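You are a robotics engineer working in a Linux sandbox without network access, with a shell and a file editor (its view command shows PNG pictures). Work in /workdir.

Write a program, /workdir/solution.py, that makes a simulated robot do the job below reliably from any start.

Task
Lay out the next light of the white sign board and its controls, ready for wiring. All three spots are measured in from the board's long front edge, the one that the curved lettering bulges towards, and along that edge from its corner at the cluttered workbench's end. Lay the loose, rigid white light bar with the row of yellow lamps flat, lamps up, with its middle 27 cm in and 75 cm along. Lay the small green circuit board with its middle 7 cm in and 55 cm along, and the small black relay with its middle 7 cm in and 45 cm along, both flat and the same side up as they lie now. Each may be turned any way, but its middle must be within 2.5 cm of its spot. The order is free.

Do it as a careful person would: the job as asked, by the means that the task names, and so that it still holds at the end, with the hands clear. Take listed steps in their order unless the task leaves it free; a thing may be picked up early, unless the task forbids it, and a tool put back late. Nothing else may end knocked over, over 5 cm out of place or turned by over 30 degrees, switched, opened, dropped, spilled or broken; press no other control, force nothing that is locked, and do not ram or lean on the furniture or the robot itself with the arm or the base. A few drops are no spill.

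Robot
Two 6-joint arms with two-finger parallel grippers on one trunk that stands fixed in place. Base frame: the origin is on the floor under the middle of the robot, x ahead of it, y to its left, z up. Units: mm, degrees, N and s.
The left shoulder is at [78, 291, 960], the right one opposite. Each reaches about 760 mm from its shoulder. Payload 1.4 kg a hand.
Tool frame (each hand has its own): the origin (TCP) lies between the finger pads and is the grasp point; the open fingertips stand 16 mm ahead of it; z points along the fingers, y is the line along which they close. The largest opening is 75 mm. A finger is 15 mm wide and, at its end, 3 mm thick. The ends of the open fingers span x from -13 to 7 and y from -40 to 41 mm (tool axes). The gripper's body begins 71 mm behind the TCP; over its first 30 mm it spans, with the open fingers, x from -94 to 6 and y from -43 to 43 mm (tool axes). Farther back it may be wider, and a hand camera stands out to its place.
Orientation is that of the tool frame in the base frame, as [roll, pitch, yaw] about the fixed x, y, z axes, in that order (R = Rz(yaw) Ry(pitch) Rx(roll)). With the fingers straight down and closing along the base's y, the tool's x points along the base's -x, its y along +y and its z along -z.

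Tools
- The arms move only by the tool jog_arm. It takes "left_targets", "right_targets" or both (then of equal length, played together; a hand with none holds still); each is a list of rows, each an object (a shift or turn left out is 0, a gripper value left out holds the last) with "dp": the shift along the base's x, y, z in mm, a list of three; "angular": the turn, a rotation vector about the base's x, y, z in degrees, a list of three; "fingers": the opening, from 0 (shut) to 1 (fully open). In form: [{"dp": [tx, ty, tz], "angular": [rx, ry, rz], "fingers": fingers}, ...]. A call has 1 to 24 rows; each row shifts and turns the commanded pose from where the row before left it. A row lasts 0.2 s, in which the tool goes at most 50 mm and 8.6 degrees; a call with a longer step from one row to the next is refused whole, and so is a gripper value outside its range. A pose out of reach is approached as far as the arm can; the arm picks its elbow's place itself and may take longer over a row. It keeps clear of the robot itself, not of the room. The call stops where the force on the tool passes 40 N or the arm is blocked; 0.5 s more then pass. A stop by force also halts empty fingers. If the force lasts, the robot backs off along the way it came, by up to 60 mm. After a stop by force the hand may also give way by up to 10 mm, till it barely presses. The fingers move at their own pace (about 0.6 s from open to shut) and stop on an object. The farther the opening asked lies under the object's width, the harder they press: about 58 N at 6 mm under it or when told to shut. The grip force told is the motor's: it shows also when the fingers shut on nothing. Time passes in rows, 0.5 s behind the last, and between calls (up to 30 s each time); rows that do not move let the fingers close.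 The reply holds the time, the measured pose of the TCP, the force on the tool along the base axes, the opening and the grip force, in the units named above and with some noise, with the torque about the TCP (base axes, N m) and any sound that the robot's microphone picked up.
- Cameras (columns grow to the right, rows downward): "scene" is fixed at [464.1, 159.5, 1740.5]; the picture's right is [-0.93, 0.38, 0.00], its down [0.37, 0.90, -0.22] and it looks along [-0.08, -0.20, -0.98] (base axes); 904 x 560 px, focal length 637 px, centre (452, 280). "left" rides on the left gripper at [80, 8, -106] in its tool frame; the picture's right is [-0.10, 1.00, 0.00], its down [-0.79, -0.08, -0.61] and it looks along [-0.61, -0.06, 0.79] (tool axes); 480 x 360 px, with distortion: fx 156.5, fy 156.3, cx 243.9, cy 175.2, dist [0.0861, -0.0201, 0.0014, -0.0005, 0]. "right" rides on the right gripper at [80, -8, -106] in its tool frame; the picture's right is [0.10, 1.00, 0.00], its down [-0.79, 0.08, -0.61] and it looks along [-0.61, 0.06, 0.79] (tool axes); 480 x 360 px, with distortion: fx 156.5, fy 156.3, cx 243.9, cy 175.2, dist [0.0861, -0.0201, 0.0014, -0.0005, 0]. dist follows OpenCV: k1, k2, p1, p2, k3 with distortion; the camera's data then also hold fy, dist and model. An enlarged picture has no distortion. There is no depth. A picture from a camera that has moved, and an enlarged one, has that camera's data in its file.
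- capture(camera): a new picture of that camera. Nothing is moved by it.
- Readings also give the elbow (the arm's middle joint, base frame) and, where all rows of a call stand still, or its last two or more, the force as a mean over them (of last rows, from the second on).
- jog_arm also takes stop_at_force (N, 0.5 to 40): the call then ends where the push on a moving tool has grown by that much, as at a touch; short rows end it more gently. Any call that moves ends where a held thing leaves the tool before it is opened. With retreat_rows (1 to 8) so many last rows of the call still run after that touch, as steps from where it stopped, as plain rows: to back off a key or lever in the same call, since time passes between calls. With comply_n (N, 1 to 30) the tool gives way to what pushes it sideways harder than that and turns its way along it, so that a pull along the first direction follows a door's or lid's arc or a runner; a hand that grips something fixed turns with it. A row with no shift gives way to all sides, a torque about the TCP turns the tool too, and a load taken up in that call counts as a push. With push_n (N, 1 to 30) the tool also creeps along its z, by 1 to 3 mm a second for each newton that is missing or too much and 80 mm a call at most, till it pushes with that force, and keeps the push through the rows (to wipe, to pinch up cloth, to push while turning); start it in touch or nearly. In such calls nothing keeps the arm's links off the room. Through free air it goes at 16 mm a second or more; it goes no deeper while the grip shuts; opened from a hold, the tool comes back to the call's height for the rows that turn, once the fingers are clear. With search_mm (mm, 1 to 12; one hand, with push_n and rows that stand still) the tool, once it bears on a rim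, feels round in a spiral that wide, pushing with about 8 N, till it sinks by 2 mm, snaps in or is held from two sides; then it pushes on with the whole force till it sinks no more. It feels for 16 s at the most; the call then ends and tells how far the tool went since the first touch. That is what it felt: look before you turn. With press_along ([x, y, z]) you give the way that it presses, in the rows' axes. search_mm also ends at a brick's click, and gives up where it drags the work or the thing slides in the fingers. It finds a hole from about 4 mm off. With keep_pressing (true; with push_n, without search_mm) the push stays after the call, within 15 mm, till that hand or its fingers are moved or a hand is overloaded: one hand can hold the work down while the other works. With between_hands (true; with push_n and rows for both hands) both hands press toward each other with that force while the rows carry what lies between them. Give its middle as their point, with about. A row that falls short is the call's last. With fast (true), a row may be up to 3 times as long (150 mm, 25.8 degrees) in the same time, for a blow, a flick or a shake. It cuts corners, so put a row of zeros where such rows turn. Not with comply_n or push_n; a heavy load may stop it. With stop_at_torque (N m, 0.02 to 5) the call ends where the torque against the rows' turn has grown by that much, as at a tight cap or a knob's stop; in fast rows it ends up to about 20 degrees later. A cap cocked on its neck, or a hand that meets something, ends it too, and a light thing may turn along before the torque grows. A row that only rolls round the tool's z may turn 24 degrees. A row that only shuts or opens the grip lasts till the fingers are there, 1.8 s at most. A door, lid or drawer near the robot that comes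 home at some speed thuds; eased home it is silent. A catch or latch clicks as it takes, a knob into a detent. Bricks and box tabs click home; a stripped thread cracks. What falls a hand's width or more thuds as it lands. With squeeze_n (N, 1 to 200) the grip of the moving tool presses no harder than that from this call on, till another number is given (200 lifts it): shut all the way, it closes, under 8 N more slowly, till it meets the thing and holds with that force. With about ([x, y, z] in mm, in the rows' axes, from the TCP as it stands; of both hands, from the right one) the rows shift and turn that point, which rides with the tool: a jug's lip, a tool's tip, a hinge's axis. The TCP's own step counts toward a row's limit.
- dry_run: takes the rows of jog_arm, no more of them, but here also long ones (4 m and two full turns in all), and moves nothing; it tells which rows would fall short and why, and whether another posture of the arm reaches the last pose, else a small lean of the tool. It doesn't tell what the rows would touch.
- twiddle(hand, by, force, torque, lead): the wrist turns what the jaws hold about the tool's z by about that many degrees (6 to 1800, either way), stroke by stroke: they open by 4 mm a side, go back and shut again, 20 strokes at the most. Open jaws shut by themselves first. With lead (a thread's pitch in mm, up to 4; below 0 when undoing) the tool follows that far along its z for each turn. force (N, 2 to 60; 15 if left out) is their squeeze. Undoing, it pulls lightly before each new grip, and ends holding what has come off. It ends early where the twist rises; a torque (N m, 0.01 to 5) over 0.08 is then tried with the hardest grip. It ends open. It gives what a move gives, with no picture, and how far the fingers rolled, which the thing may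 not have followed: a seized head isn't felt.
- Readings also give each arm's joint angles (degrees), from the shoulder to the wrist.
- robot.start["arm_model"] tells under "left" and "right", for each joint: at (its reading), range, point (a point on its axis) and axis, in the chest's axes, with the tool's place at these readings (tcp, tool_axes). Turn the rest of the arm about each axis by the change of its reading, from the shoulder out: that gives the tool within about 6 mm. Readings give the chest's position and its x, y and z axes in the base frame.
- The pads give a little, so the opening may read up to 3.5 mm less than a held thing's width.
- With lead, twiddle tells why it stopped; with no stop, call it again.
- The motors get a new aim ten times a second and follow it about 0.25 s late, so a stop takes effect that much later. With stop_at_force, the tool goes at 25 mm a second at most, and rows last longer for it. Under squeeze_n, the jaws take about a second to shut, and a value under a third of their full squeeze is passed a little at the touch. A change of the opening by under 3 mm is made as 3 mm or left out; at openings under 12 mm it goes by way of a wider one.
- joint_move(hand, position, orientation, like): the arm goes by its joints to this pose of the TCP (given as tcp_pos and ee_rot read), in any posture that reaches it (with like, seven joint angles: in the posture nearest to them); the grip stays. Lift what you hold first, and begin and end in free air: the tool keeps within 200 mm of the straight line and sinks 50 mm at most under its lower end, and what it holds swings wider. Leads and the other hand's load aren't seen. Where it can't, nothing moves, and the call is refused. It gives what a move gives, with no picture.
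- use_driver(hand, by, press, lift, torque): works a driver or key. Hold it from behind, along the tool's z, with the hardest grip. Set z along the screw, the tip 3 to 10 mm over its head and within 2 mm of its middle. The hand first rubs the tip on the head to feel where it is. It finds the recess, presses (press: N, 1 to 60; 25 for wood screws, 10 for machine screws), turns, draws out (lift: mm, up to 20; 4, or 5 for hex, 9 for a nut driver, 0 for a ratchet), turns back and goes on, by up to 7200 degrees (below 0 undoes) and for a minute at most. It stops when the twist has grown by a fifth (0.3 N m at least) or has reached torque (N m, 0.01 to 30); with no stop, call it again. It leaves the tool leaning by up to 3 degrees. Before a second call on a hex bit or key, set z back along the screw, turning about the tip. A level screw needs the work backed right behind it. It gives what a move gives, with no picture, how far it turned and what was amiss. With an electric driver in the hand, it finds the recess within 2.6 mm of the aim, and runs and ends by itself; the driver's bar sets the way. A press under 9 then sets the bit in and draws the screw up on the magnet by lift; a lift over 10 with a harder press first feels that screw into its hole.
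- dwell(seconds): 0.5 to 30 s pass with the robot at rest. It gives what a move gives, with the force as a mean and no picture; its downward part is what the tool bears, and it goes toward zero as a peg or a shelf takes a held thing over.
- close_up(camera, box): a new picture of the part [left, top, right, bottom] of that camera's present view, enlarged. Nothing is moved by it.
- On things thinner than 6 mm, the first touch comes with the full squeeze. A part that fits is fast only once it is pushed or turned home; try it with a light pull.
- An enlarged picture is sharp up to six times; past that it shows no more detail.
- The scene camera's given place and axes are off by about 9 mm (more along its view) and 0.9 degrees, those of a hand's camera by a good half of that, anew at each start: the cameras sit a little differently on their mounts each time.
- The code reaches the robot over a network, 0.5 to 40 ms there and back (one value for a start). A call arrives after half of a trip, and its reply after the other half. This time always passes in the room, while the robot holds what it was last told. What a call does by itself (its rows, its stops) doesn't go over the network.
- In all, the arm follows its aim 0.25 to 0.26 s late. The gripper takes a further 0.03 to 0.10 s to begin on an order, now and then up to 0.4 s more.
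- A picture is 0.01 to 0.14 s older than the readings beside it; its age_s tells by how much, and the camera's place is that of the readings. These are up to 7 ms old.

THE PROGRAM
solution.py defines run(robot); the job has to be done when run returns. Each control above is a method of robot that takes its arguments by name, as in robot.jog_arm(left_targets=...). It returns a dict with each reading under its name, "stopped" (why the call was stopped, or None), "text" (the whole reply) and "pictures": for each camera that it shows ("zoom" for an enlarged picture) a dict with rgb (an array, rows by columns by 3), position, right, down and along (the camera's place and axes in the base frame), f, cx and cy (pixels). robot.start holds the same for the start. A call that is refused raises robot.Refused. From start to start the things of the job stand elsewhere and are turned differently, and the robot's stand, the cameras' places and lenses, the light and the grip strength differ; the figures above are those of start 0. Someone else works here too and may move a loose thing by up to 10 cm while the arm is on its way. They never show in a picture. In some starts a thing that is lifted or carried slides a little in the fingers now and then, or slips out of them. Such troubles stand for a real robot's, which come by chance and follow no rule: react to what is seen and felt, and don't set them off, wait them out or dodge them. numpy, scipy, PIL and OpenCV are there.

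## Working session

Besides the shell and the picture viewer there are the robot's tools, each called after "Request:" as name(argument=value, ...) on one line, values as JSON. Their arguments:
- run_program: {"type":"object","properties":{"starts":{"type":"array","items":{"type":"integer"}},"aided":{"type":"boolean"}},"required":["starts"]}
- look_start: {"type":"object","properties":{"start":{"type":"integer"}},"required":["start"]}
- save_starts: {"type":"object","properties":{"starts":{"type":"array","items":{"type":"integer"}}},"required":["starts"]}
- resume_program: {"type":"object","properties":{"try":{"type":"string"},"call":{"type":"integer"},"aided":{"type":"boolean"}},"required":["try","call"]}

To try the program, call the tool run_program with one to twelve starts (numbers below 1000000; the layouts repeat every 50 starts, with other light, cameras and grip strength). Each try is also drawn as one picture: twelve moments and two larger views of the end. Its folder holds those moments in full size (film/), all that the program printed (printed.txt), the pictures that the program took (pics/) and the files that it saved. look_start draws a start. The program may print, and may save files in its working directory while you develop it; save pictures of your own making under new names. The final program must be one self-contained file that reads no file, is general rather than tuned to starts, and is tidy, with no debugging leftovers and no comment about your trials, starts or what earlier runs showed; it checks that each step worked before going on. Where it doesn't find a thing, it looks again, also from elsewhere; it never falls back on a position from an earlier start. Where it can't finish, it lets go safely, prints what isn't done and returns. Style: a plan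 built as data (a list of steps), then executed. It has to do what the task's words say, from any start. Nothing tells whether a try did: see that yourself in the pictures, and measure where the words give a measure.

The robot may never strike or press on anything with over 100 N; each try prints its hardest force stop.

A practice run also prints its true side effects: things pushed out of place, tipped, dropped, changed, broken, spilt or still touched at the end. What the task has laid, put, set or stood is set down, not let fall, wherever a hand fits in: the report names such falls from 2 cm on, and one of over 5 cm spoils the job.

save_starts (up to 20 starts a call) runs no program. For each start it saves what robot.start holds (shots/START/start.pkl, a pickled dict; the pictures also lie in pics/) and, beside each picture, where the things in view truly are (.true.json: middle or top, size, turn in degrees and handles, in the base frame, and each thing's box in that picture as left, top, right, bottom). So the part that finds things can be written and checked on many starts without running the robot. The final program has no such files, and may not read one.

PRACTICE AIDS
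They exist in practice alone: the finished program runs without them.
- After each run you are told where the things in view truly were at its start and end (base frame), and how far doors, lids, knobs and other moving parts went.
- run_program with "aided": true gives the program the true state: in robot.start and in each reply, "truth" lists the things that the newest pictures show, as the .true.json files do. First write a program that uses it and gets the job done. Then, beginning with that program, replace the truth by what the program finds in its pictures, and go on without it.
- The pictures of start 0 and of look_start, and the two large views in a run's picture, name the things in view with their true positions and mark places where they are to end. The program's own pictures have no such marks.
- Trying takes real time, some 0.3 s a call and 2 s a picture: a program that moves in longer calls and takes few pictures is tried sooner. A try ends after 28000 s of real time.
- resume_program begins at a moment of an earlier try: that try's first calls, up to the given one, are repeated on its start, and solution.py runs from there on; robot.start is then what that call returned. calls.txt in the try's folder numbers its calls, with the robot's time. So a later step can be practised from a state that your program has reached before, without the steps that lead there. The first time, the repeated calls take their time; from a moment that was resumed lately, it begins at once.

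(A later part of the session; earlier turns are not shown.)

Request:
run_program(starts=[10,15,16,17,18,19,52,57,14,54])

```text
start 10: the program ran to its end; ended at 199 s after 132 calls; force stops 0; side effects: none; picture: runs/008_start10/film.png
truly, at the start (base frame, mm): small green circuit board middle [442.0, -33.0, 824.0], turned 168.0 degrees; sign board top [690.0, -50.0, 820.0], turned -90.0 degrees; small black relay middle [619.0, -50.0, 824.0], turned 64.0 degrees; warm white light bar middle [439.0, 146.0, 824.0], turned -90.0 degrees; curled blue liner scrap middle [455.0, -369.0, 834.0], its own corners [[488.0, -442.0, 837.0], [485.0, -339.0, 829.0], [489.0, -337.0, 827.0], [488.0, -437.0, 837.0]], 66% lying open; self-adhesive light strip middle [583.0, -340.0, 829.0], its own corners [[552.0, -345.0, 821.0], [931.0, -205.0, 823.0], [931.0, -205.0, 829.0], [550.0, -350.0, 821.0]], 98% lying open; blue backing liner middle [585.0, -340.0, 829.0], its own corners [[512.0, -329.0, 826.0], [930.0, -204.0, 823.0], [930.0, -204.0, 829.0], [511.0, -333.0, 822.0]], 99% lying open
truly, at the end (base frame, mm): small green circuit board middle [348.0, -108.0, 824.0], turned -147.0 degrees; sign board top [690.0, -50.0, 820.0], turned -90.0 degrees; small black relay middle [352.0, -205.0, 824.0], turned 18.0 degrees; warm white light bar middle [546.0, 94.0, 823.0], turned -68.0 degrees; curled blue liner scrap middle [455.0, -369.0, 834.0], its own corners [[488.0, -442.0, 837.0], [485.0, -339.0, 829.0], [489.0, -337.0, 827.0], [488.0, -437.0, 837.0]], 66% lying open; self-adhesive light strip middle [583.0, -340.0, 829.0], its own corners [[552.0, -345.0, 821.0], [931.0, -205.0, 823.0], [931.0, -205.0, 829.0], [550.0, -350.0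, 821.0]], 98% lying open; blue backing liner middle [585.0, -340.0, 829.0], its own corners [[512.0, -329.0, 826.0], [930.0, -204.0, 823.0], [930.0, -204.0, 829.0], [511.0, -333.0, 822.0]], 99% lying open
truly, parts that move: black smartphone side button slides from 0 (shut) to 1 (open) mm: -0 at the start, -0 to -0 on the way, -0 at the end
Breaking off: the light bar is not in the fingers
Done: the relay lies 6 mm from its spot.
Done: the circuit board lies 1 mm from its spot.
Done: the light bar lies 3 mm from its spot.

start 15: the program ran to its end; ended at 169 s after 116 calls; force stops 0; side effects: none; picture: runs/008_start15/film.png
truly, at the start (base frame, mm): small green circuit board middle [575.0, 73.0, 824.0], turned 5.0 degrees; sign board top [740.0, -100.0, 820.0], turned -90.0 degrees; small black relay middle [492.0, -167.0, 824.0], turned 67.0 degrees; warm white light bar middle [416.0, 168.0, 823.0], turned -90.0 degrees; curled blue liner scrap middle [505.0, -419.0, 834.0], its own corners [[538.0, -492.0, 837.0], [535.0, -389.0, 829.0], [539.0, -387.0, 827.0], [538.0, -487.0, 837.0]], 66% lying open; self-adhesive light strip middle [633.0, -390.0, 829.0], its own corners [[602.0, -395.0, 821.0], [981.0, -255.0, 823.0], [981.0, -255.0, 829.0], [600.0, -400.0, 821.0]], 98% lying open; blue backing liner middle [635.0, -390.0, 829.0], its own corners [[562.0, -379.0, 826.0], [980.0, -254.0, 823.0], [980.0, -254.0, 829.0], [561.0, -383.0, 822.0]], 99% lying open
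truly, at the end (base frame, mm): small green circuit board middle [395.0, -162.0, 824.0], turned -56.0 degrees; sign board top [740.0, -100.0, 820.0], turned -90.0 degrees; small black relay middle [400.0, -262.0, 824.0], turned 6.0 degrees; warm white light bar middle [598.0, 38.0, 823.0], turned -71.0 degrees; curled blue liner scrap middle [505.0, -419.0, 834.0], its own corners [[538.0, -492.0, 837.0], [535.0, -389.0, 829.0], [539.0, -387.0, 827.0], [538.0, -487.0, 837.0]], 66% lying open; self-adhesive light strip middle [633.0, -390.0, 829.0], its own corners [[602.0, -395.0, 821.0], [981.0, -255.0, 823.0], [981.0, -255.0, 829.0], [600.0, -400.0, 821.0]], 98% lying open; blue backing liner middle [635.0, -390.0, 829.0], its own corners [[562.0, -379.0, 826.0], [980.0, -254.0, 823.0], [980.0, -254.0, 829.0], [561.0, -383.0, 822.0]], 99% lying open
truly, parts that move: black smartphone side button slides from 0 (shut) to 1 (open) mm: -0 at the start, -0 to -0 on the way, -0 at the end
Done: the relay lies 2 mm from its spot.
Done: the circuit board lies 2 mm from its spot.
Done: the light bar lies 1 mm from its spot.

start 16: the program ran to its end; ended at 169 s after 112 calls; force stops 0; side effects: none; picture: runs/008_start16/film.png
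truly, at the start (base frame, mm): small green circuit board middle [469.0, 32.0, 825.0], turned 95.0 degrees; sign board top [740.0, -50.0, 820.0], turned -90.0 degrees; small black relay middle [597.0, -79.0, 824.0], turned -113.0 degrees; warm white light bar middle [371.0, 194.0, 823.0], turned -90.0 degrees; curled blue liner scrap middle [505.0, -369.0, 834.0], its own corners [[538.0, -442.0, 837.0], [535.0, -339.0, 829.0], [539.0, -337.0, 827.0], [538.0, -437.0, 837.0]], 66% lying open; self-adhesive light strip middle [633.0, -340.0, 829.0], its own corners [[602.0, -345.0, 821.0], [981.0, -205.0, 823.0], [981.0, -205.0, 829.0], [600.0, -350.0, 821.0]], 98% lying open; blue backing liner middle [635.0, -340.0, 829.0], its own corners [[562.0, -329.0, 826.0], [980.0, -204.0, 823.0], [980.0, -204.0, 829.0], [561.0, -333.0, 822.0]], 99% lying open
truly, at the end (base frame, mm): small green circuit board middle [394.0, -114.0, 824.0], turned 119.0 degrees; sign board top [740.0, -50.0, 820.0], turned -90.0 degrees; small black relay middle [397.0, -215.0, 824.0], turned -165.0 degrees; warm white light bar middle [598.0, 87.0, 823.0], turned -67.0 degrees; curled blue liner scrap middle [505.0, -369.0, 834.0], its own corners [[538.0, -442.0, 837.0], [535.0, -339.0, 829.0], [539.0, -337.0, 827.0], [538.0, -437.0, 837.0]], 66% lying open
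truly, parts that move: black smartphone side button slides from 0 (shut) to 1 (open) mm: -0 at the start, -0 to -0 on the way, -0 at the end
Done: the relay lies 2 mm from its spot.
Done: the circuit board lies 4 mm from its spot.
Done: the light bar lies 1 mm from its spot.

start 17: the program ran to its end; ended at 356 s after 308 calls; force stops 0; side effects: none; picture: runs/008_start17/film.png
truly, at the start (base frame, mm): small green circuit board middle [606.0, 41.0, 824.0], turned -132.0 degrees; sign board top [740.0, -50.0, 820.0], turned -90.0 degrees; small black relay middle [649.0, -16.0, 824.0], turned -33.0 degrees; warm white light bar middle [380.0, 232.0, 823.0], turned -90.0 degrees; curled blue liner scrap middle [505.0, -369.0, 834.0], its own corners [[538.0, -442.0, 837.0], [535.0, -339.0, 829.0], [539.0, -337.0, 827.0], [538.0, -437.0, 837.0]], 66% lying open; self-adhesive light strip middle [633.0, -340.0, 829.0], its own corners [[602.0, -345.0, 821.0], [981.0, -205.0, 823.0], [981.0, -205.0, 829.0], [600.0, -350.0, 821.0]], 98% lying open; blue backing liner middle [635.0, -340.0, 829.0], its own corners [[562.0, -329.0, 826.0], [980.0, -204.0, 823.0], [980.0, -204.0, 829.0], [561.0, -333.0, 822.0]], 99% lying open
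truly, at the end (base frame, mm): small green circuit board middle [405.0, -112.0, 824.0], turned -152.0 degrees; sign board top [740.0, -50.0, 820.0], turned -90.0 degrees; small black relay middle [394.0, -216.0, 824.0], turned -57.0 degrees; warm white light bar middle [610.0, 82.0, 823.0], turned -68.0 degrees; black smartphone middle [793.0, 77.0, 825.0], turned -134.0 degrees; curled blue liner scrap middle [505.0, -369.0, 834.0], its own corners [[538.0, -442.0, 837.0], [535.0, -339.0, 829.0], [539.0, -337.0, 827.0], [538.0, -437.0, 837.0]], 66% lying open; silver foil pouch middle [915.0, 112.0, 825.0]; self-adhesive light strip middle [633.0, -340.0, 829.0], its own corners [[602.0, -345.0, 821.0], [981.0, -205.0, 823.0], [981.0, -205.0, 829.0], [600.0, -350.0, 821.0]], 98% lying open; blue backing liner middle [635.0, -340.0, 829.0], its own corners [[562.0, -329.0, 826.0], [980.0, -204.0, 823.0], [980.0, -204.0, 829.0], [561.0, -333.0, 822.0]], 99% lying open
truly, parts that move: black smartphone side button slides from 0 (shut) to 1 (open) mm: -0 at the start, -0 to -0 on the way, -0 at the end
Breaking off: the left arm does not get to its place
While clearing the board: the left arm does not get to its place
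Breaking off: the left arm does not get to its place
While clearing the board: the left arm does not get to its place
Breaking off: the left hand stands on something
While clearing the board: the left arm does not get to its place
Breaking off: the left arm does not get to its place
While clearing the board: the left arm does not get to its place
Done: the relay lies 6 mm from its spot.
Done: the circuit board lies 8 mm from its spot.
Not done: the light bar is not found.

start 18: the program ran to its end; ended at 380 s after 240 calls; force stops 0; side effects: none; picture: runs/008_start18/film.png
truly, at the start (base frame, mm): small green circuit board middle [670.0, 25.0, 824.0], turned 94.0 degrees; sign board top [740.0, -50.0, 820.0], turned -90.0 degrees; small black relay middle [632.0, -148.0, 824.0], turned 174.0 degrees; warm white light bar middle [393.0, 212.0, 823.0], turned -90.0 degrees; curled blue liner scrap middle [505.0, -369.0, 834.0], its own corners [[538.0, -442.0, 837.0], [535.0, -339.0, 829.0], [539.0, -337.0, 827.0], [538.0, -437.0, 837.0]], 66% lying open; self-adhesive light strip middle [633.0, -340.0, 829.0], its own corners [[602.0, -345.0, 821.0], [981.0, -205.0, 823.0], [981.0, -205.0, 829.0], [600.0, -350.0, 821.0]], 98% lying open; blue backing liner middle [635.0, -340.0, 829.0], its own corners [[562.0, -329.0, 826.0], [980.0, -204.0, 823.0], [980.0, -204.0, 829.0], [561.0, -333.0, 822.0]], 99% lying open
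truly, at the end (base frame, mm): small green circuit board middle [401.0, -117.0, 824.0], turned 130.0 degrees; sign board top [740.0, -50.0, 820.0], turned -90.0 degrees; small black relay middle [401.0, -211.0, 824.0], turned -165.0 degrees; warm white light bar middle [594.0, 89.0, 823.0], turned -67.0 degrees; curled blue liner scrap middle [505.0, -369.0, 834.0], its own corners [[538.0, -442.0, 837.0], [535.0, -339.0, 829.0], [539.0, -337.0, 827.0], [538.0, -437.0, 837.0]], 66% lying open
truly, parts that move: black smartphone side button slides from 0 (shut) to 1 (open) mm: -0 at the start, -0 to -0 on the way, -0 at the end
Breaking off: the circuit board is not in the fingers
Breaking off: the circuit board is not in the fingers
Breaking off: the circuit board is not where it was
Breaking off: the circuit board is not in the fingers
Breaking off: the circuit board is not where it was
Breaking off: the circuit board is not in the fingers
Done: the relay lies 4 mm from its spot.
Done: the circuit board lies 6 mm from its spot.
Done: the light bar lies 3 mm from its spot.

start 19: the program ran to its end; ended at 219 s after 148 calls; force stops 0; side effects: none; picture: runs/008_start19/film.png
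truly, at the start (base frame, mm): small green circuit board middle [577.0, -17.0, 824.0], turned 129.0 degrees; sign board top [740.0, 0.0, 820.0], turned -90.0 degrees; small black relay middle [632.0, -29.0, 824.0], turned 38.0 degrees; warm white light bar middle [483.0, 294.0, 824.0], turned -90.0 degrees; curled blue liner scrap middle [505.0, -319.0, 834.0], its own corners [[538.0, -392.0, 837.0], [535.0, -289.0, 829.0], [539.0, -287.0, 827.0], [538.0, -387.0, 837.0]], 66% lying open; self-adhesive light strip middle [634.0, -290.0, 829.0], its own corners [[602.0, -295.0, 821.0], [981.0, -155.0, 823.0], [981.0, -155.0, 829.0], [601.0, -299.0, 821.0]], 98% lying open; blue backing liner middle [635.0, -290.0, 829.0], its own corners [[562.0, -279.0, 826.0], [980.0, -154.0, 823.0], [980.0, -154.0, 829.0], [561.0, -283.0, 822.0]], 99% lying open
truly, at the end (base frame, mm): small green circuit board middle [399.0, -66.0, 824.0], turned 133.0 degrees; sign board top [740.0, 0.0, 820.0], turned -90.0 degrees; small black relay middle [397.0, -161.0, 824.0], turned 37.0 degrees; warm white light bar middle [598.0, 138.0, 823.0], turned -62.0 degrees; curled blue liner scrap middle [505.0, -319.0, 834.0], its own corners [[538.0, -392.0, 837.0], [535.0, -289.0, 829.0], [539.0, -287.0, 827.0], [538.0, -387.0, 837.0]], 66% lying open
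truly, parts that move: black smartphone side button slides from 0 (shut) to 1 (open) mm: -0 at the start, -0 to -0 on the way, -0 at the end
Breaking off: the right hand stands on something
Done: the relay lies 1 mm from its spot.
Done: the circuit board lies 5 mm from its spot.
Done: the light bar lies 1 mm from its spot.

start 52: the program ran to its end; ended at 300 s after 197 calls; force stops 0; side effects: none; picture: runs/008_start52/film.png
truly, at the start (base frame, mm): small green circuit board middle [661.0, -19.0, 824.0], turned -99.0 degrees; sign board top [790.0, -50.0, 820.0], turned -90.0 degrees; small black relay middle [767.0, -164.0, 824.0], turned 59.0 degrees; warm white light bar middle [534.0, 96.0, 824.0], turned -90.0 degrees; curled blue liner scrap middle [555.0, -369.0, 834.0], its own corners [[588.0, -442.0, 837.0], [585.0, -339.0, 829.0], [589.0, -337.0, 827.0], [588.0, -437.0, 837.0]], 66% lying open
truly, at the end (base frame, mm): small green circuit board middle [449.0, -111.0, 824.0], turned -64.0 degrees; sign board top [790.0, -50.0, 820.0], turned -90.0 degrees; small black relay middle [443.0, -216.0, 824.0], turned 101.0 degrees; warm white light bar middle [649.0, 88.0, 824.0], turned -50.0 degrees; curled blue liner scrap middle [555.0, -369.0, 834.0], its own corners [[588.0, -442.0, 837.0], [585.0, -339.0, 829.0], [589.0, -337.0, 827.0], [588.0, -437.0, 837.0]], 66% lying open
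truly, parts that move: black smartphone side button slides from 0 (shut) to 1 (open) mm: -0 at the start, -0 to -0 on the way, -0 at the end
Breaking off: the relay is farther than it seemed
Breaking off: the rows must be a list of 1 to 24 entries
Breaking off: the right arm stopped in row 24 (right hand): the arm was blocked (hand on something outside); the commanded pose is now the measured one
Done: the relay lies 6 mm from its spot.
Done: the circuit board lies 1 mm from its spot.
Done: the light bar lies 1 mm from its spot.

start 57: the program ran to its end; ended at 259 s after 167 calls; force stops 0; side effects: none; picture: runs/008_start57/film.png
truly, at the start (base frame, mm): small green circuit board middle [698.0, -13.0, 824.0], turned -108.0 degrees; sign board top [790.0, 0.0, 820.0], turned -90.0 degrees; small black relay middle [609.0, -137.0, 824.0], turned 119.0 degrees; warm white light bar middle [488.0, 315.0, 823.0], turned -90.0 degrees; curled blue liner scrap middle [555.0, -319.0, 834.0], its own corners [[588.0, -392.0, 837.0], [585.0, -289.0, 829.0], [589.0, -287.0, 827.0], [588.0, -387.0, 837.0]], 66% lying open
truly, at the end (base frame, mm): small green circuit board middle [450.0, -61.0, 824.0], turned -44.0 degrees; sign board top [790.0, 0.0, 820.0], turned -90.0 degrees; small black relay middle [446.0, -157.0, 824.0], turned 112.0 degrees; warm white light bar middle [650.0, 144.0, 823.0], turned 121.0 degrees; curled blue liner scrap middle [555.0, -319.0, 834.0], its own corners [[588.0, -392.0, 837.0], [585.0, -289.0, 829.0], [589.0, -287.0, 827.0], [588.0, -387.0, 837.0]], 66% lying open
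truly, parts that move: black smartphone side button slides from 0 (shut) to 1 (open) mm: -0 at the start, -0 to -0 on the way, -0 at the end
Breaking off: the right arm stopped in row 22 (right hand): the arm was blocked (hand on something outside); the commanded pose is now the measured one
Breaking off: the circuit board is not in the fingers
Done: the relay lies 3 mm from its spot.
Done: the circuit board lies 3 mm from its spot.
Done: the light bar lies 3 mm from its spot.

start 14: the program ran to its end; ended at 187 s after 125 calls; force stops 0; side effects: none; picture: runs/008_start14/film.png
truly, at the start (base frame, mm): small green circuit board middle [527.0, -13.0, 824.0], turned 148.0 degrees; sign board top [740.0, 0.0, 820.0], turned -90.0 degrees; small black relay middle [585.0, 32.0, 824.0], turned 134.0 degrees; warm white light bar middle [367.0, 340.0, 823.0], turned -90.0 degrees; curled blue liner scrap middle [505.0, -319.0, 834.0], its own corners [[538.0, -392.0, 837.0], [535.0, -289.0, 829.0], [539.0, -287.0, 827.0], [538.0, -387.0, 837.0]], 66% lying open; self-adhesive light strip middle [633.0, -290.0, 829.0], its own corners [[602.0, -295.0, 821.0], [981.0, -155.0, 823.0], [981.0, -155.0, 829.0], [600.0, -300.0, 821.0]], 98% lying open; blue backing liner middle [635.0, -290.0, 829.0], its own corners [[562.0, -279.0, 826.0], [980.0, -154.0, 823.0], [980.0, -154.0, 829.0], [561.0, -283.0, 822.0]], 99% lying open
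truly, at the end (base frame, mm): small green circuit board middle [403.0, -74.0, 824.0], turned 132.0 degrees; small black relay middle [399.0, -173.0, 824.0], turned 126.0 degrees; warm white light bar middle [597.0, 127.0, 823.0], turned 117.0 degrees; curled blue liner scrap middle [505.0, -319.0, 834.0], its own corners [[538.0, -392.0, 837.0], [535.0, -289.0, 829.0], [539.0, -287.0, 827.0], [538.0, -387.0, 837.0]], 66% lying open
truly, parts that move: black smartphone side button slides from 0 (shut) to 1 (open) mm: -0 at the start, -0 to -0 on the way, -0 at the end
Done: the relay lies 5 mm from its spot.
Done: the circuit board lies 8 mm from its spot.
Done: the light bar lies 3 mm from its spot.

start 54: the program ran to its end; ended at 180 s after 126 calls; force stops 0; side effects: none; picture: runs/008_start54/film.png
truly, at the start (base frame, mm): small green circuit board middle [515.0, 103.0, 824.0], turned -24.0 degrees; sign board top [740.0, -50.0, 820.0], turned -90.0 degrees; small black relay middle [696.0, -58.0, 824.0], turned 117.0 degrees; warm white light bar middle [423.0, 234.0, 823.0], turned -90.0 degrees; curled blue liner scrap middle [505.0, -369.0, 834.0], its own corners [[538.0, -442.0, 837.0], [535.0, -339.0, 829.0], [539.0, -337.0, 827.0], [538.0, -437.0, 837.0]], 66% lying open; self-adhesive light strip middle [633.0, -340.0, 829.0], its own corners [[602.0, -345.0, 821.0], [981.0, -205.0, 823.0], [981.0, -205.0, 829.0], [600.0, -350.0, 821.0]], 98% lying open; blue backing liner middle [635.0, -340.0, 829.0], its own corners [[562.0, -329.0, 826.0], [980.0, -204.0, 823.0], [980.0, -204.0, 829.0], [561.0, -333.0, 822.0]], 99% lying open
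truly, at the end (base frame, mm): small green circuit board middle [396.0, -114.0, 824.0], turned -50.0 degrees; sign board top [740.0, -50.0, 820.0], turned -90.0 degrees; small black relay middle [397.0, -208.0, 824.0], turned 105.0 degrees; warm white light bar middle [597.0, 84.0, 823.0], turned -66.0 degrees; curled blue liner scrap middle [505.0, -369.0, 834.0], its own corners [[538.0, -442.0, 837.0], [535.0, -339.0, 829.0], [539.0, -337.0, 827.0], [538.0, -437.0, 837.0]], 66% lying open
truly, parts that move: black smartphone side button slides from 0 (shut) to 1 (open) mm: -0 at the start, -0 to -0 on the way, -0 at the end
Done: the relay lies 4 mm from its spot.
Done: the circuit board lies 2 mm from its spot.
Done: the light bar lies 3 mm from its spot.
```

```bash
cd /workdir && for s in 52 57; do echo == $s; grep -E 'MOVE' runs/008_start$s/trace.txt | cut -c1-130; grep -B5 -A4 'was blocked' runs/008_start$s/trace.txt | grep -v -E ' reg |THINGS|TROUBLE|^ +! ' | cut -c1-150 | head -12; done; echo == 17; grep -E 'MOVE|measure' runs/008_start17/trace.txt | cut -c1-170; grep -m1 -B16 TROUBLE runs/008_start17/trace.txt | cut -c1-130 | sed -n '1,8p'
```

```text
== 52
MOVE Drag relay cost 59 right@[ 768.  -156.8] yaw 11 lean 59 roll -90 -> [ 640.6 -182.6] 152  1.7s
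MOVE Carry light bar cost 90 left@[533.2 100.5] yaw -89 lean 43 roll 0 -> [647.3  94.3] 131  1.9s
MOVE Drag circuit board cost 52 right@[661. -13.] yaw 26 lean 50 roll 90 -> [592.3 -45.7] 81  0.6s
MOVE Carry circuit board cost 50 right@[591.2 -41.9] yaw -7 lean 37 roll 0 -> [ 449.1 -107.4] 116  0.9s
MOVE Drag relay cost 62 right@[ 768.  -156.9] yaw 11 lean 62 roll 90 -> [ 640.6 -182.6] 152  0.1s
MOVE Drag relay cost 59 right@[ 754.6 -157.4] yaw 12 lean 59 roll 90 -> [ 637.9 -181.4] 149  0.2s
MOVE Carry relay cost 92 right@[ 688.3 -168.5] yaw -8 lean 49 roll 0 -> [ 449.9 -207.4] 173  0.2s
      . 145 right 1 [ 0  0 -4] [769.0, -157.9, 866.5] [123.8, 0.4, 101.1] 74.9 [7.5, 0.6, 0.7]
      . 146 right 1 [ 0  0 -4] [769.4, -158.8, 861.4] [124.0, 0.4, 101.1] 74.9 [-3.0, -0.9, 1.7]
      . 147 right 1 [ 0  0 -4] [770.1, -158.6, 861.1] [123.5, 0.4, 101.1] 74.9 [-7.7, -1.4, 2.7]
      . 148 right 1 [ 0  0 -4] [771.9, -158.2, 861.8] [122.7, 0.8, 101.3] 74.9 [5.3, -0.3, 0.6]
148 descend right@[ 754.6 -157.4] yaw 12 lean 59 roll 90 9 | err [ 3.3 -0.  11. ] [-0.3 -1.4  0.1] op 74.9 0.0
      . 149 right 24 [-116.7  -24.     0. ] [694.5, -173.4, 864.6] [106.2, 0.6, 100.9] 74.9 [0.6, -0.5, -0.6]
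149 pull relay | h 52.3 op 74.9 0.0
      . 150 left 1 [ 2.9 -0.7 -1.3] [234.1, 510.1, 987.1] [-179.5, 9.8, -146.4] 33.8 [-0.4, 1.7, 1.6]
      . 151 right 3 [ 0.  0. 30.] [692.1, -173.9, 883.3] [108.1, 0.6, 100.9] 74.9 [5.9, 0.5, -4.1]
      . 152 right 5 [-24.5  -5.4  61.3] [667.9, -178.4, 945.6] [106.3, 0.8, 100.8] 74.9 [7.1, 0.4, -3.7]
== 57
MOVE Carry relay cost 56 right@[ 608.  -137.5] yaw 28 lean 28 roll 0 -> [ 447.3 -158.9] 20  1.6s
MOVE Drag circuit board cost 57 right@[697.9 -14.6] yaw 24 lean 56 roll 90 -> [598.4 -59.1] 72  1.0s
MOVE Carry circuit board cost 66 left@[643.8 -36.1] yaw -30 lean 49 roll 0 -> [447.8 -58.9] 57  1.2s
MOVE Carry circuit board cost 45 left@[597.3 -24.1] yaw -15 lean 40 roll 0 -> [447.8 -58.9] -43  1.4s
MOVE Carry light bar cost 75 left@[490.1 288.7] yaw 90 lean 43 roll 0 -> [648.8 140.1] -60  0.9s
      . 67 right 1 [ 0  0 -4] [711.5, -4.3, 870.7] [124.1, 0.4, 115.2] 75.0 [-1.7, -0.8, 1.8]
      . 68 right 1 [ 0  0 -4] [711.3, -3.9, 865.2] [124.0, 0.4, 115.2] 75.0 [6.3, 2.3, 0.1]
      . 69 right 1 [ 0  0 -4] [712.3, -4.6, 864.5] [123.7, 0.4, 115.2] 75.0 [-10.7, -3.7, 2.5]
      . 70 right 1 [ 0  0 -4] [713.1, -3.6, 864.6] [123.3, 0.4, 115.2] 75.0 [-5.8, -2.8, 3.0]
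 70 descend right@[697.9 -14.6] yaw 24 lean 56 roll 90 5 | err [4.  0.3 5.5] [-0.1 -1.4 -0.1] op 75.0 0.0
      . 71 right 22 [-99.5 -44.5   0. ] [650.7, -31.2, 871.3] [107.2, 1.5, 114.8] 75.0 [0.7, 0.7, 0.7]
 71 pull circuit board | h 49.2 op 75.0 0.0
      . 72 left 1 [-1.8  2.6 -2.3] [234.7, 522.7, 983.2] [178.8, 9.5, -145.5] 50.0 [-2.0, -3.5, -1.2]
      . 73 right 3 [ 0.  0. 30.] [648.0, -32.0, 884.9] [109.5, 1.3, 114.9] 75.0 [2.8, 0.9, -2.4]
      . 74 right 5 [-22.2 -10.8  66.4] [627.1, -41.5, 954.2] [107.1, 1.5, 114.8] 75.0 [1.2, 1.4, 0.7]
== 17
 18 measure_board [ 321.7 -667.6] -0.37 z 817.37 scene [-2.77, -1.51, -2.55, 0.22, 0.15, 0.07] tips [-1.4  0.5 -1.2 -0.8 -5.3 -1.1]
MOVE Carry circuit board cost 44 right@[605.1  35.3] yaw 48 lean 40 roll 0 -> [ 395.3 -118. ] 28  3.1s
MOVE Carry relay cost 51 left@[645.6 -21.5] yaw -23 lean 46 roll 0 -> [ 394.6 -218. ] 33  1.6s
MOVE Carry light bar cost 42 left@[380.1 227.8] yaw -90 lean 28 roll 0 -> [596.6  80.7] 113  1.1s
MOVE Carry light bar cost 72 left@[610.3  75.4] yaw -68 lean 40 roll 0 -> [596.6  80.7] 143  0.6s
      . 134 left 3 [0 0 0] [610.9, 75.9, 864.8] [173.3, 31.3, 110.5] 34.0 [0.1, 1.0, -0.5]
134 release light bar | h 6.0 op 34.0 0.2
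      . 135 left 3 [ 0.  0. 30.] [612.7, 73.6, 891.3] [171.9, 32.5, 109.6] 34.0 [0.0, 0.2, -1.5]
      . 136 left 5 [-27.3  12.6  53.5] [579.9, 85.7, 927.0] [175.6, 29.8, 111.5] 34.0 [-4.6, 1.5, -6.4]
      . 137 left 24 [-251.8  414.    69.9] [581.6, 99.8, 934.7] [175.7, 29.7, 113.2] 34.0 [-3.6, 0.1, -2.7]
      . 138 left 24 [-268.6  404.8   65.8] [583.6, 109.6, 940.7] [175.7, 30.0, 114.9] 34.0 [2.8, -0.6, 0.6]
      . 139 left 24 [-271.3  395.5   60.6] [582.9, 118.5, 938.4] [176.5, 29.0, 116.2] 34.0 [-7.8, 1.5, -6.9]
      . 140 left 24 [-285.8  390.3   64.9] [584.4, 127.6, 939.6] [176.8, 28.9, 117.6] 34.0 [-5.8, 1.5, -5.4]
```

```bash
cd /workdir && f(){ grep -E 'MOVE|measure|TROUBLE|descend|pinch|check_aim' runs/008_start$1/trace.txt | sed -E 's/circuit board/pcb/g; s/ roll 0//; s/(left|right)@//; s/scene \[[^]]*\]//; s/ op [0-9.]+ 0\.[0-9]//' | cut -c1-120; }; echo == 18; f 18 | sed -n '1p;8,36p'; echo == 19; f 19 | grep -B4 -A1 TROUBLE; f 19 | head -1; echo == 10; f 10 | grep -B5 -A1 TROUBLE;  echo == 57; f 57 | grep -B4 -A1 'not in'
```

```text
== 18
 18 measure_board [ 326.5 -672.8] -0.25 z 818.69  tips [ -7.8  -3.3  11.5  -1.    4.3 -10.5]
MOVE Carry pcb cost 81 [671.6  12.4] yaw -17 lean 49 -> [ 398.9 -123.1] 59  1.7s
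 58 check_aim pcb | h 77.1 shift [-0.4 -4.  -0. ] skew [-1.4  0.6 -4.1]
 60 check_aim pcb | h 40.3 shift [-1.  -2.7 -0. ] skew [-1.3  0.5 -4.1]
 67 descend [671.6  12.4] yaw -17 lean 49 | err [ 2.1 -1.5  1.7] [-0.3 -0.7 -0.1]
   TROUBLE the pcb is not in the fingers
 68 pinch pcb | h 1.6 op 0.0 34.2
MOVE Carry pcb cost 77 [660.4  27.6] yaw -2 lean 49 -> [ 398.9 -123.1] 49  1.7s
 80 check_aim pcb | h 81.1 shift [-0.7 -5.4 -1.9] skew [-1.4  1.1 -3.9]
 83 check_aim pcb | h 39.4 shift [-1.1 -6.1 -2. ] skew [-1.4  0.9 -4. ]
 91 descend [660.4  27.6] yaw -2 lean 49 | err [ 5.9 -2.5  1.6] [-0.5 -1.2  0.1]
   TROUBLE the pcb is not in the fingers
 92 pinch pcb | h 1.1 op 0.0 26.6
MOVE Carry pcb cost 63 [651.9  43.7] yaw -65 lean 49 -> [ 398.9 -123.1] 119  1.7s
103 check_aim pcb | h 91.2 shift [-0.2 -2.   7. ] skew [-2.8 -1.3 -3.3]
   TROUBLE the pcb is not where it was
108 check_aim pcb | h 38.6 shift [ 0.  -2.4  5.9] skew [-3.1 -1.1 -3.4]
MOVE Carry pcb cost 75 [651.9  43.7] yaw 5 lean 49 -> [ 398.9 -123.1] 49  1.8s
118 check_aim pcb | h 74.1 shift [-0.8 -7.1 -2.8] skew [-1.7  1.4 -3.8]
121 check_aim pcb | h 42.2 shift [-1.3 -8.3 -2.7] skew [-1.6  1.4 -4.1]
127 descend [651.9  43.7] yaw 5 lean 49 | err [ 3.3 -1.6  1.3] [-0.4 -0.8  0.3]
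   TROUBLE the pcb is not in the fingers
128 pinch pcb | h 1.2 op 0.0 12.9
MOVE Carry pcb cost 51 [640.9  58.3] yaw -64 lean 46 -> [ 398.9 -123.1] 129  2.5s
139 check_aim pcb | h 93.2 shift [-0.1 -2.8  7.5] skew [-3.  -1.4 -3.2]
   TROUBLE the pcb is not where it was
141 check_aim pcb | h 42.0 shift [ 3.1 -1.6 10.9] skew [-3.3 -1.8 -3. ]
MOVE Carry pcb cost 77 [640.9  58.4] yaw 16 lean 49 -> [ 398.9 -123.1] 49  2.8s
151 check_aim pcb | h 66.9 shift [-1.2 -7.1 -4.3] skew [-2.2  2.  -3.3]
153 check_aim pcb | h 44.9 shift [-1.3 -8.8 -3.1] skew [-2.   1.7 -3.7]
== 19
MOVE Carry relay cost 47 [635.7 -30.1] yaw 38 lean 43 -> [ 400.8 -163.4] 112  0.9s
 60 check_aim relay | h 83.9 shift [-1.2 -0.1  9. ] skew [ 0.2 -3.9  0.9]
 62 check_aim relay | h 50.1 shift [ 3.9  0.8 18. ] skew [ 0.7 -5.2  0.7]
 69 descend [635.7 -30.1] yaw 38 lean 43 | err [ 2.7 -1.3 11.6] [-0.1 -0.9 -0. ]
   TROUBLE the right hand stands on something
 69 pinch relay | h 11.6
 18 measure_board [ 330.8 -613.4] -0.00 z 817.71  tips [-4.7 -2.9 -4.2  0.4 -2.5  5.3]
== 10
 81 descend [ 350.6 -210.6] yaw 17 lean 46 | err [ 6.2 -0.5 -3.6] [-0.1 -1.3 -0.1] op 23.2 16.3
MOVE Carry light bar cost 44 [442.1 142.8] yaw -90 lean 22 -> [551.4  88.8] 112  1.1s
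 89 check_aim light bar | h 78.9 shift [ 8.3 -6.2  1.6] skew [ 1.  -4.2 -2.9]
 91 check_aim light bar | h 39.0 shift [ 8.1 -5.7  1.1] skew [ 1.1 -4.3 -2.9]
 98 descend [442.1 142.8] yaw -90 lean 22 | err [0.9 0.5 1.2] [ 0.2 -0.1 -0.1]
   TROUBLE the light bar is not in the fingers
 99 pinch light bar | h 1.2 op 28.8 16.1
== 57
MOVE Carry pcb cost 66 [643.8 -36.1] yaw -30 lean 49 -> [447.8 -58.9] 57  1.2s
 82 check_aim pcb | h 81.8 shift [-3.4  0.5  4.8] skew [-0.7 -0.8  0.2]
 85 check_aim pcb | h 40.9 shift [-3.7  0.9  4.3] skew [-0.7 -0.9  0.3]
 92 descend [643.8 -36.1] yaw -30 lean 49 | err [6.5 0.  0.5] [ 0.3 -1.6 -0. ]
   TROUBLE the pcb is not in the fingers
 93 pinch pcb | h 0.0 op 0.0 18.3
```

```bash
cd /workdir && cp solution.py sol_dbg.py && cat > solution.py <<'E'
import numpy as np, cv2
def run(robot):
    ims=[]
    def shot():
        p=list(robot.close_up(camera='right',box=[164,115,324,195])['pictures'].values())[0]
        ims.append(cv2.resize(np.asarray(p['rgb']),(640,320)))
    shot()
    for w in (46,38,28,15,0):
        r=robot.jog_arm(right_targets=[{'fingers':w/75},{},{}],squeeze_n=20); print(w,r['right_opening'],r['right_ee_rot'],r['right_tcp_pos']); shot()
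    cv2.imwrite('m.png',np.vstack([np.hstack(ims[i:i+2]) for i in (0,2,4)])[...,::-1])
E
grep -n '^6[6-8] ' runs/008_start18/calls.txt
```

```text
66:66 104.2 s jog_arm
67:67 105.0 s jog_arm
68:68 109.9 s jog_arm
```

Request:
resume_program(try="008_start18", call=67)

```text
start 18: the program ran to its end; ended at 113 s after 11 calls; force stops 0; side effects: none; picture: runs/009_start18/film.png
truly, at the start (base frame, mm): small green circuit board middle [670.0, 25.0, 824.0], turned 94.0 degrees; sign board top [740.0, -50.0, 820.0], turned -90.0 degrees; small black relay middle [632.0, -148.0, 824.0], turned 174.0 degrees; warm white light bar middle [393.0, 212.0, 823.0], turned -90.0 degrees; curled blue liner scrap middle [505.0, -369.0, 834.0], its own corners [[538.0, -442.0, 837.0], [535.0, -339.0, 829.0], [539.0, -337.0, 827.0], [538.0, -437.0, 837.0]], 66% lying open; self-adhesive light strip middle [633.0, -340.0, 829.0], its own corners [[602.0, -345.0, 821.0], [981.0, -205.0, 823.0], [981.0, -205.0, 829.0], [600.0, -350.0, 821.0]], 98% lying open; blue backing liner middle [635.0, -340.0, 829.0], its own corners [[562.0, -329.0, 826.0], [980.0, -204.0, 823.0], [980.0, -204.0, 829.0], [561.0, -333.0, 822.0]], 99% lying open
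truly, at the end (base frame, mm): small green circuit board middle [670.0, 25.0, 824.0], turned 94.0 degrees; sign board top [740.0, -50.0, 820.0], turned -90.0 degrees; small black relay middle [401.0, -211.0, 824.0], turned -165.0 degrees; warm white light bar middle [393.0, 212.0, 823.0], turned -90.0 degrees; black smartphone middle [793.0, 77.0, 825.0], turned -134.0 degrees; silver foil pouch middle [915.0, 112.0, 825.0]; curled blue liner scrap middle [505.0, -369.0, 834.0], its own corners [[538.0, -442.0, 837.0], [535.0, -339.0, 829.0], [539.0, -337.0, 827.0], [538.0, -437.0, 837.0]], 66% lying open; self-adhesive light strip middle [633.0, -340.0, 829.0], its own corners [[602.0, -345.0, 821.0], [981.0, -205.0, 823.0], [981.0, -205.0, 829.0], [600.0, -350.0, 821.0]], 98% lying open; blue backing liner middle [635.0, -340.0, 829.0], its own corners [[562.0, -329.0, 826.0], [980.0, -204.0, 823.0], [980.0, -204.0, 829.0], [561.0, -333.0, 822.0]], 99% lying open; light strip reel middle [1009.0, -249.0, 826.0], turned -90.0 degrees
46 45.1 [178.0, 13.5, 149.1] [234.9, -507.2, 998.4]
38 38.2 [177.8, 13.6, 149.3] [235.2, -506.9, 998.4]
28 28.2 [177.9, 13.6, 149.4] [235.6, -506.9, 998.3]
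15 15.1 [177.9, 13.6, 149.4] [235.5, -506.9, 998.3]
0 0.8 [177.9, 13.6, 149.4] [235.5, -506.9, 998.3]
```

```bash
cd /workdir && sed -n '44,75p' runs/008_start18/calls.txt | tr '\n' ';'; echo; wc -l runs/008_start18/calls.txt; grep -E '^ +\. (4[6-9]|5[0-9]|6[0-9]) ' runs/008_start18/trace.txt | cut -c1-110; cat runs/009_start18/calls.txt | tail -14 | tr '\n' ';'
```

```text
44 74.7 s jog_arm;45 75.4 s jog_arm;46 76.1 s jog_arm;47 76.9 s jog_arm;48 77.6 s jog_arm;49 78.9 s jog_arm;50 80.0 s jog_arm;51 81.5 s jog_arm;52 84.8 s jog_arm;53 84.8 s capture;54 88.3 s jog_arm;55 93.6 s jog_arm;56 96.5 s jog_arm;57 97.2 s jog_arm;58 97.2 s capture;59 98.7 s jog_arm;60 98.7 s capture;61 100.3 s jog_arm;62 101.0 s jog_arm;63 101.9 s jog_arm;64 102.6 s jog_arm;65 103.5 s jog_arm;66 104.2 s jog_arm;67 105.0 s jog_arm;68 109.9 s jog_arm;69 111.2 s jog_arm;70 112.3 s jog_arm;71 114.0 s jog_arm;72 119.3 s jog_arm;73 121.8 s jog_arm;74 122.5 s jog_arm;75 122.6 s capture;
240 runs/008_start18/calls.txt
      . 46 right 1 [ 0  0 -4] [401.7, -207.5, 847.6] [-179.6, 32.2, -162.0] 23.2 [-0.1, 0.0, 3.5]
      . 47 right 1 [ 0  0 -4] [403.9, -206.9, 847.4] [-179.5, 32.8, -161.9] 23.2 [0.7, 1.2, 6.4]
      . 48 right 1 [ 0  0 -4] [406.4, -206.5, 847.0] [-179.4, 33.6, -161.9] 23.2 [-2.9, 0.8, 8.2]
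      . 49 right 3 [0 0 0] [403.7, -206.7, 843.7] [-179.6, 33.3, -161.9] 48.1 [-4.8, -0.2, 4.5]
      . 50 right 3 [ 0.  0. 30.] [395.3, -208.6, 857.7] [-179.7, 30.6, -161.9] 48.1 [0.2, -0.6, -3.4]
      . 51 right 5 [-18.4  -4.2  66. ] [378.2, -213.1, 924.4] [-179.2, 33.1, -161.6] 48.1 [-0.8, -1.0, -1.3]
      . 52 right 14 [-143.3 -293.6   69.2] [234.7, -506.7, 998.1] [178.1, 13.4, 149.3] 48.1 [-1.6, 3.1, -2.0]
      . 54 left 3 [0 0 0] [236.4, 521.2, 983.3] [179.7, 10.1, -144.9] 63.0 [1.8, 0.7, 0.4]
      . 55 left 24 [ 344.1 -211.4  -46.6] [576.5, 309.5, 939.4] [174.0, 35.5, 178.8] 63.0 [-6.1, 0.4, -2.4]
      . 56 left 12 [  64.9 -274.   -27.3] [644.1, 35.5, 916.4] [174.7, 49.3, 161.9] 63.0 [4.4, -1.9, 0.9]
      . 57 left 1 [-2.2 -0.  -3.4] [643.4, 36.0, 911.5] [174.7, 49.2, 162.1] 63.0 [2.4, -1.5, 1.5]
      . 59 left 2 [ 16.1 -16.1 -37.1] [657.1, 21.9, 874.8] [177.1, 48.7, 165.4] 63.0 [-10.9, 5.8, -0.2]
      . 61 left 2 [  8.1  -5.6 -20.3] [666.8, 16.2, 855.5] [177.6, 49.3, 165.8] 63.0 [-13.9, 7.7, 0.4]
      . 62 left 1 [-1.3  0.1 -2.4] [667.4, 15.6, 853.1] [177.8, 49.7, 166.0] 63.0 [1.5, -0.6, 1.3]
      . 63 left 2 [ -2.2   0.7 -10.6] [665.4, 15.6, 845.6] [178.1, 49.3, 165.8] 63.0 [3.4, -0.7, 0.3]
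      . 64 left 1 [ 0  0 -4] [665.5, 15.0, 843.8] [178.1, 49.3, 165.8] 63.0 [-3.3, 1.7, 3.9]
      . 65 left 1 [ 0  0 -4] [665.0, 16.0, 836.3] [178.0, 49.1, 165.8] 63.0 [-7.2, 4.1, 1.2]
      . 66 left 1 [ 0  0 -4] [665.6, 14.8, 836.5] [178.2, 49.4, 165.9] 63.0 [0.5, 0.7, 1.4]
      . 67 left 1 [ 0  0 -4] [666.6, 14.4, 836.1] [178.3, 49.8, 166.0] 63.0 [0.0, 0.1, 1.8]
      . 68 left 4 [0 0 0] [669.8, 12.5, 835.9] [178.7, 50.7, 166.4] 0.0 [-2.9, 2.4, 1.3]
      . 69 left 3 [0 0 0] [669.0, 9.3, 836.0] [179.7, 50.8, 166.9] 19.9 [-0.5, 0.5, 1.1]
65 103.5 s jog_arm;66 104.2 s jog_arm;67 105.0 s jog_arm;68 105.0 s close_up;69 106.1 s jog_arm;70 106.1 s close_up;71 107.4 s jog_arm;72 107.4 s close_up;73 109.1 s jog_arm;74 109.2 s close_up;75 111.1 s jog_arm;76 111.1 s close_up;77 112.8 s jog_arm;78 112.8 s close_up;
```

```bash
cd /workdir && sed -i 's/right/left/g' solution.py
```

```text
(no output)
```

Request:
resume_program(try="008_start18", call=67)

```text
start 18: the program ran to its end; ended at 114 s after 11 calls; force stops 0; side effects: none; picture: runs/010_start18/film.png
truly, at the start (base frame, mm): small green circuit board middle [670.0, 25.0, 824.0], turned 94.0 degrees; sign board top [740.0, -50.0, 820.0], turned -90.0 degrees; small black relay middle [632.0, -148.0, 824.0], turned 174.0 degrees; warm white light bar middle [393.0, 212.0, 823.0], turned -90.0 degrees; curled blue liner scrap middle [505.0, -369.0, 834.0], its own corners [[538.0, -442.0, 837.0], [535.0, -339.0, 829.0], [539.0, -337.0, 827.0], [538.0, -437.0, 837.0]], 66% lying open; self-adhesive light strip middle [633.0, -340.0, 829.0], its own corners [[602.0, -345.0, 821.0], [981.0, -205.0, 823.0], [981.0, -205.0, 829.0], [600.0, -350.0, 821.0]], 98% lying open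; blue backing liner middle [635.0, -340.0, 829.0], its own corners [[562.0, -329.0, 826.0], [980.0, -204.0, 823.0], [980.0, -204.0, 829.0], [561.0, -333.0, 822.0]], 99% lying open
truly, at the end (base frame, mm): small green circuit board middle [663.0, 44.0, 824.0], turned 92.0 degrees; sign board top [740.0, -50.0, 820.0], turned -90.0 degrees; small black relay middle [401.0, -211.0, 824.0], turned -165.0 degrees; warm white light bar middle [393.0, 212.0, 823.0], turned -90.0 degrees; black smartphone side button middle [785.0, 32.0, 825.0], slid to -0.0 (shut 0.0, open 1.0); black smartphone middle [793.0, 77.0, 825.0], turned -134.0 degrees; silver foil pouch middle [915.0, 112.0, 825.0]; curled blue liner scrap middle [505.0, -369.0, 834.0], its own corners [[538.0, -442.0, 837.0], [535.0, -339.0, 829.0], [539.0, -337.0, 827.0], [538.0, -437.0, 837.0]], 66% lying open; self-adhesive light strip middle [633.0, -340.0, 829.0], its own corners [[602.0, -345.0, 821.0], [981.0, -205.0, 823.0], [981.0, -205.0, 829.0], [600.0, -350.0, 821.0]], 98% lying open; blue backing liner middle [635.0, -340.0, 829.0], its own corners [[562.0, -329.0, 826.0], [980.0, -204.0, 823.0], [980.0, -204.0, 829.0], [561.0, -333.0, 822.0]], 99% lying open; light strip reel middle [1009.0, -249.0, 826.0], turned -90.0 degrees
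truly, parts that move: black smartphone side button slides from 0 (shut) to 1 (open) mm: -0 at the start, -0 to -0 on the way, -0 at the end
46 45.4 [178.3, 50.2, 166.2] [668.2, 14.4, 836.0]
38 39.6 [178.1, 50.4, 166.1] [668.6, 14.5, 835.9]
28 27.8 [178.0, 50.4, 166.1] [668.8, 14.3, 835.7]
15 15.0 [178.4, 50.6, 166.2] [669.5, 13.6, 836.0]
0 0.6 [178.6, 50.6, 166.4] [669.4, 13.3, 835.9]
```

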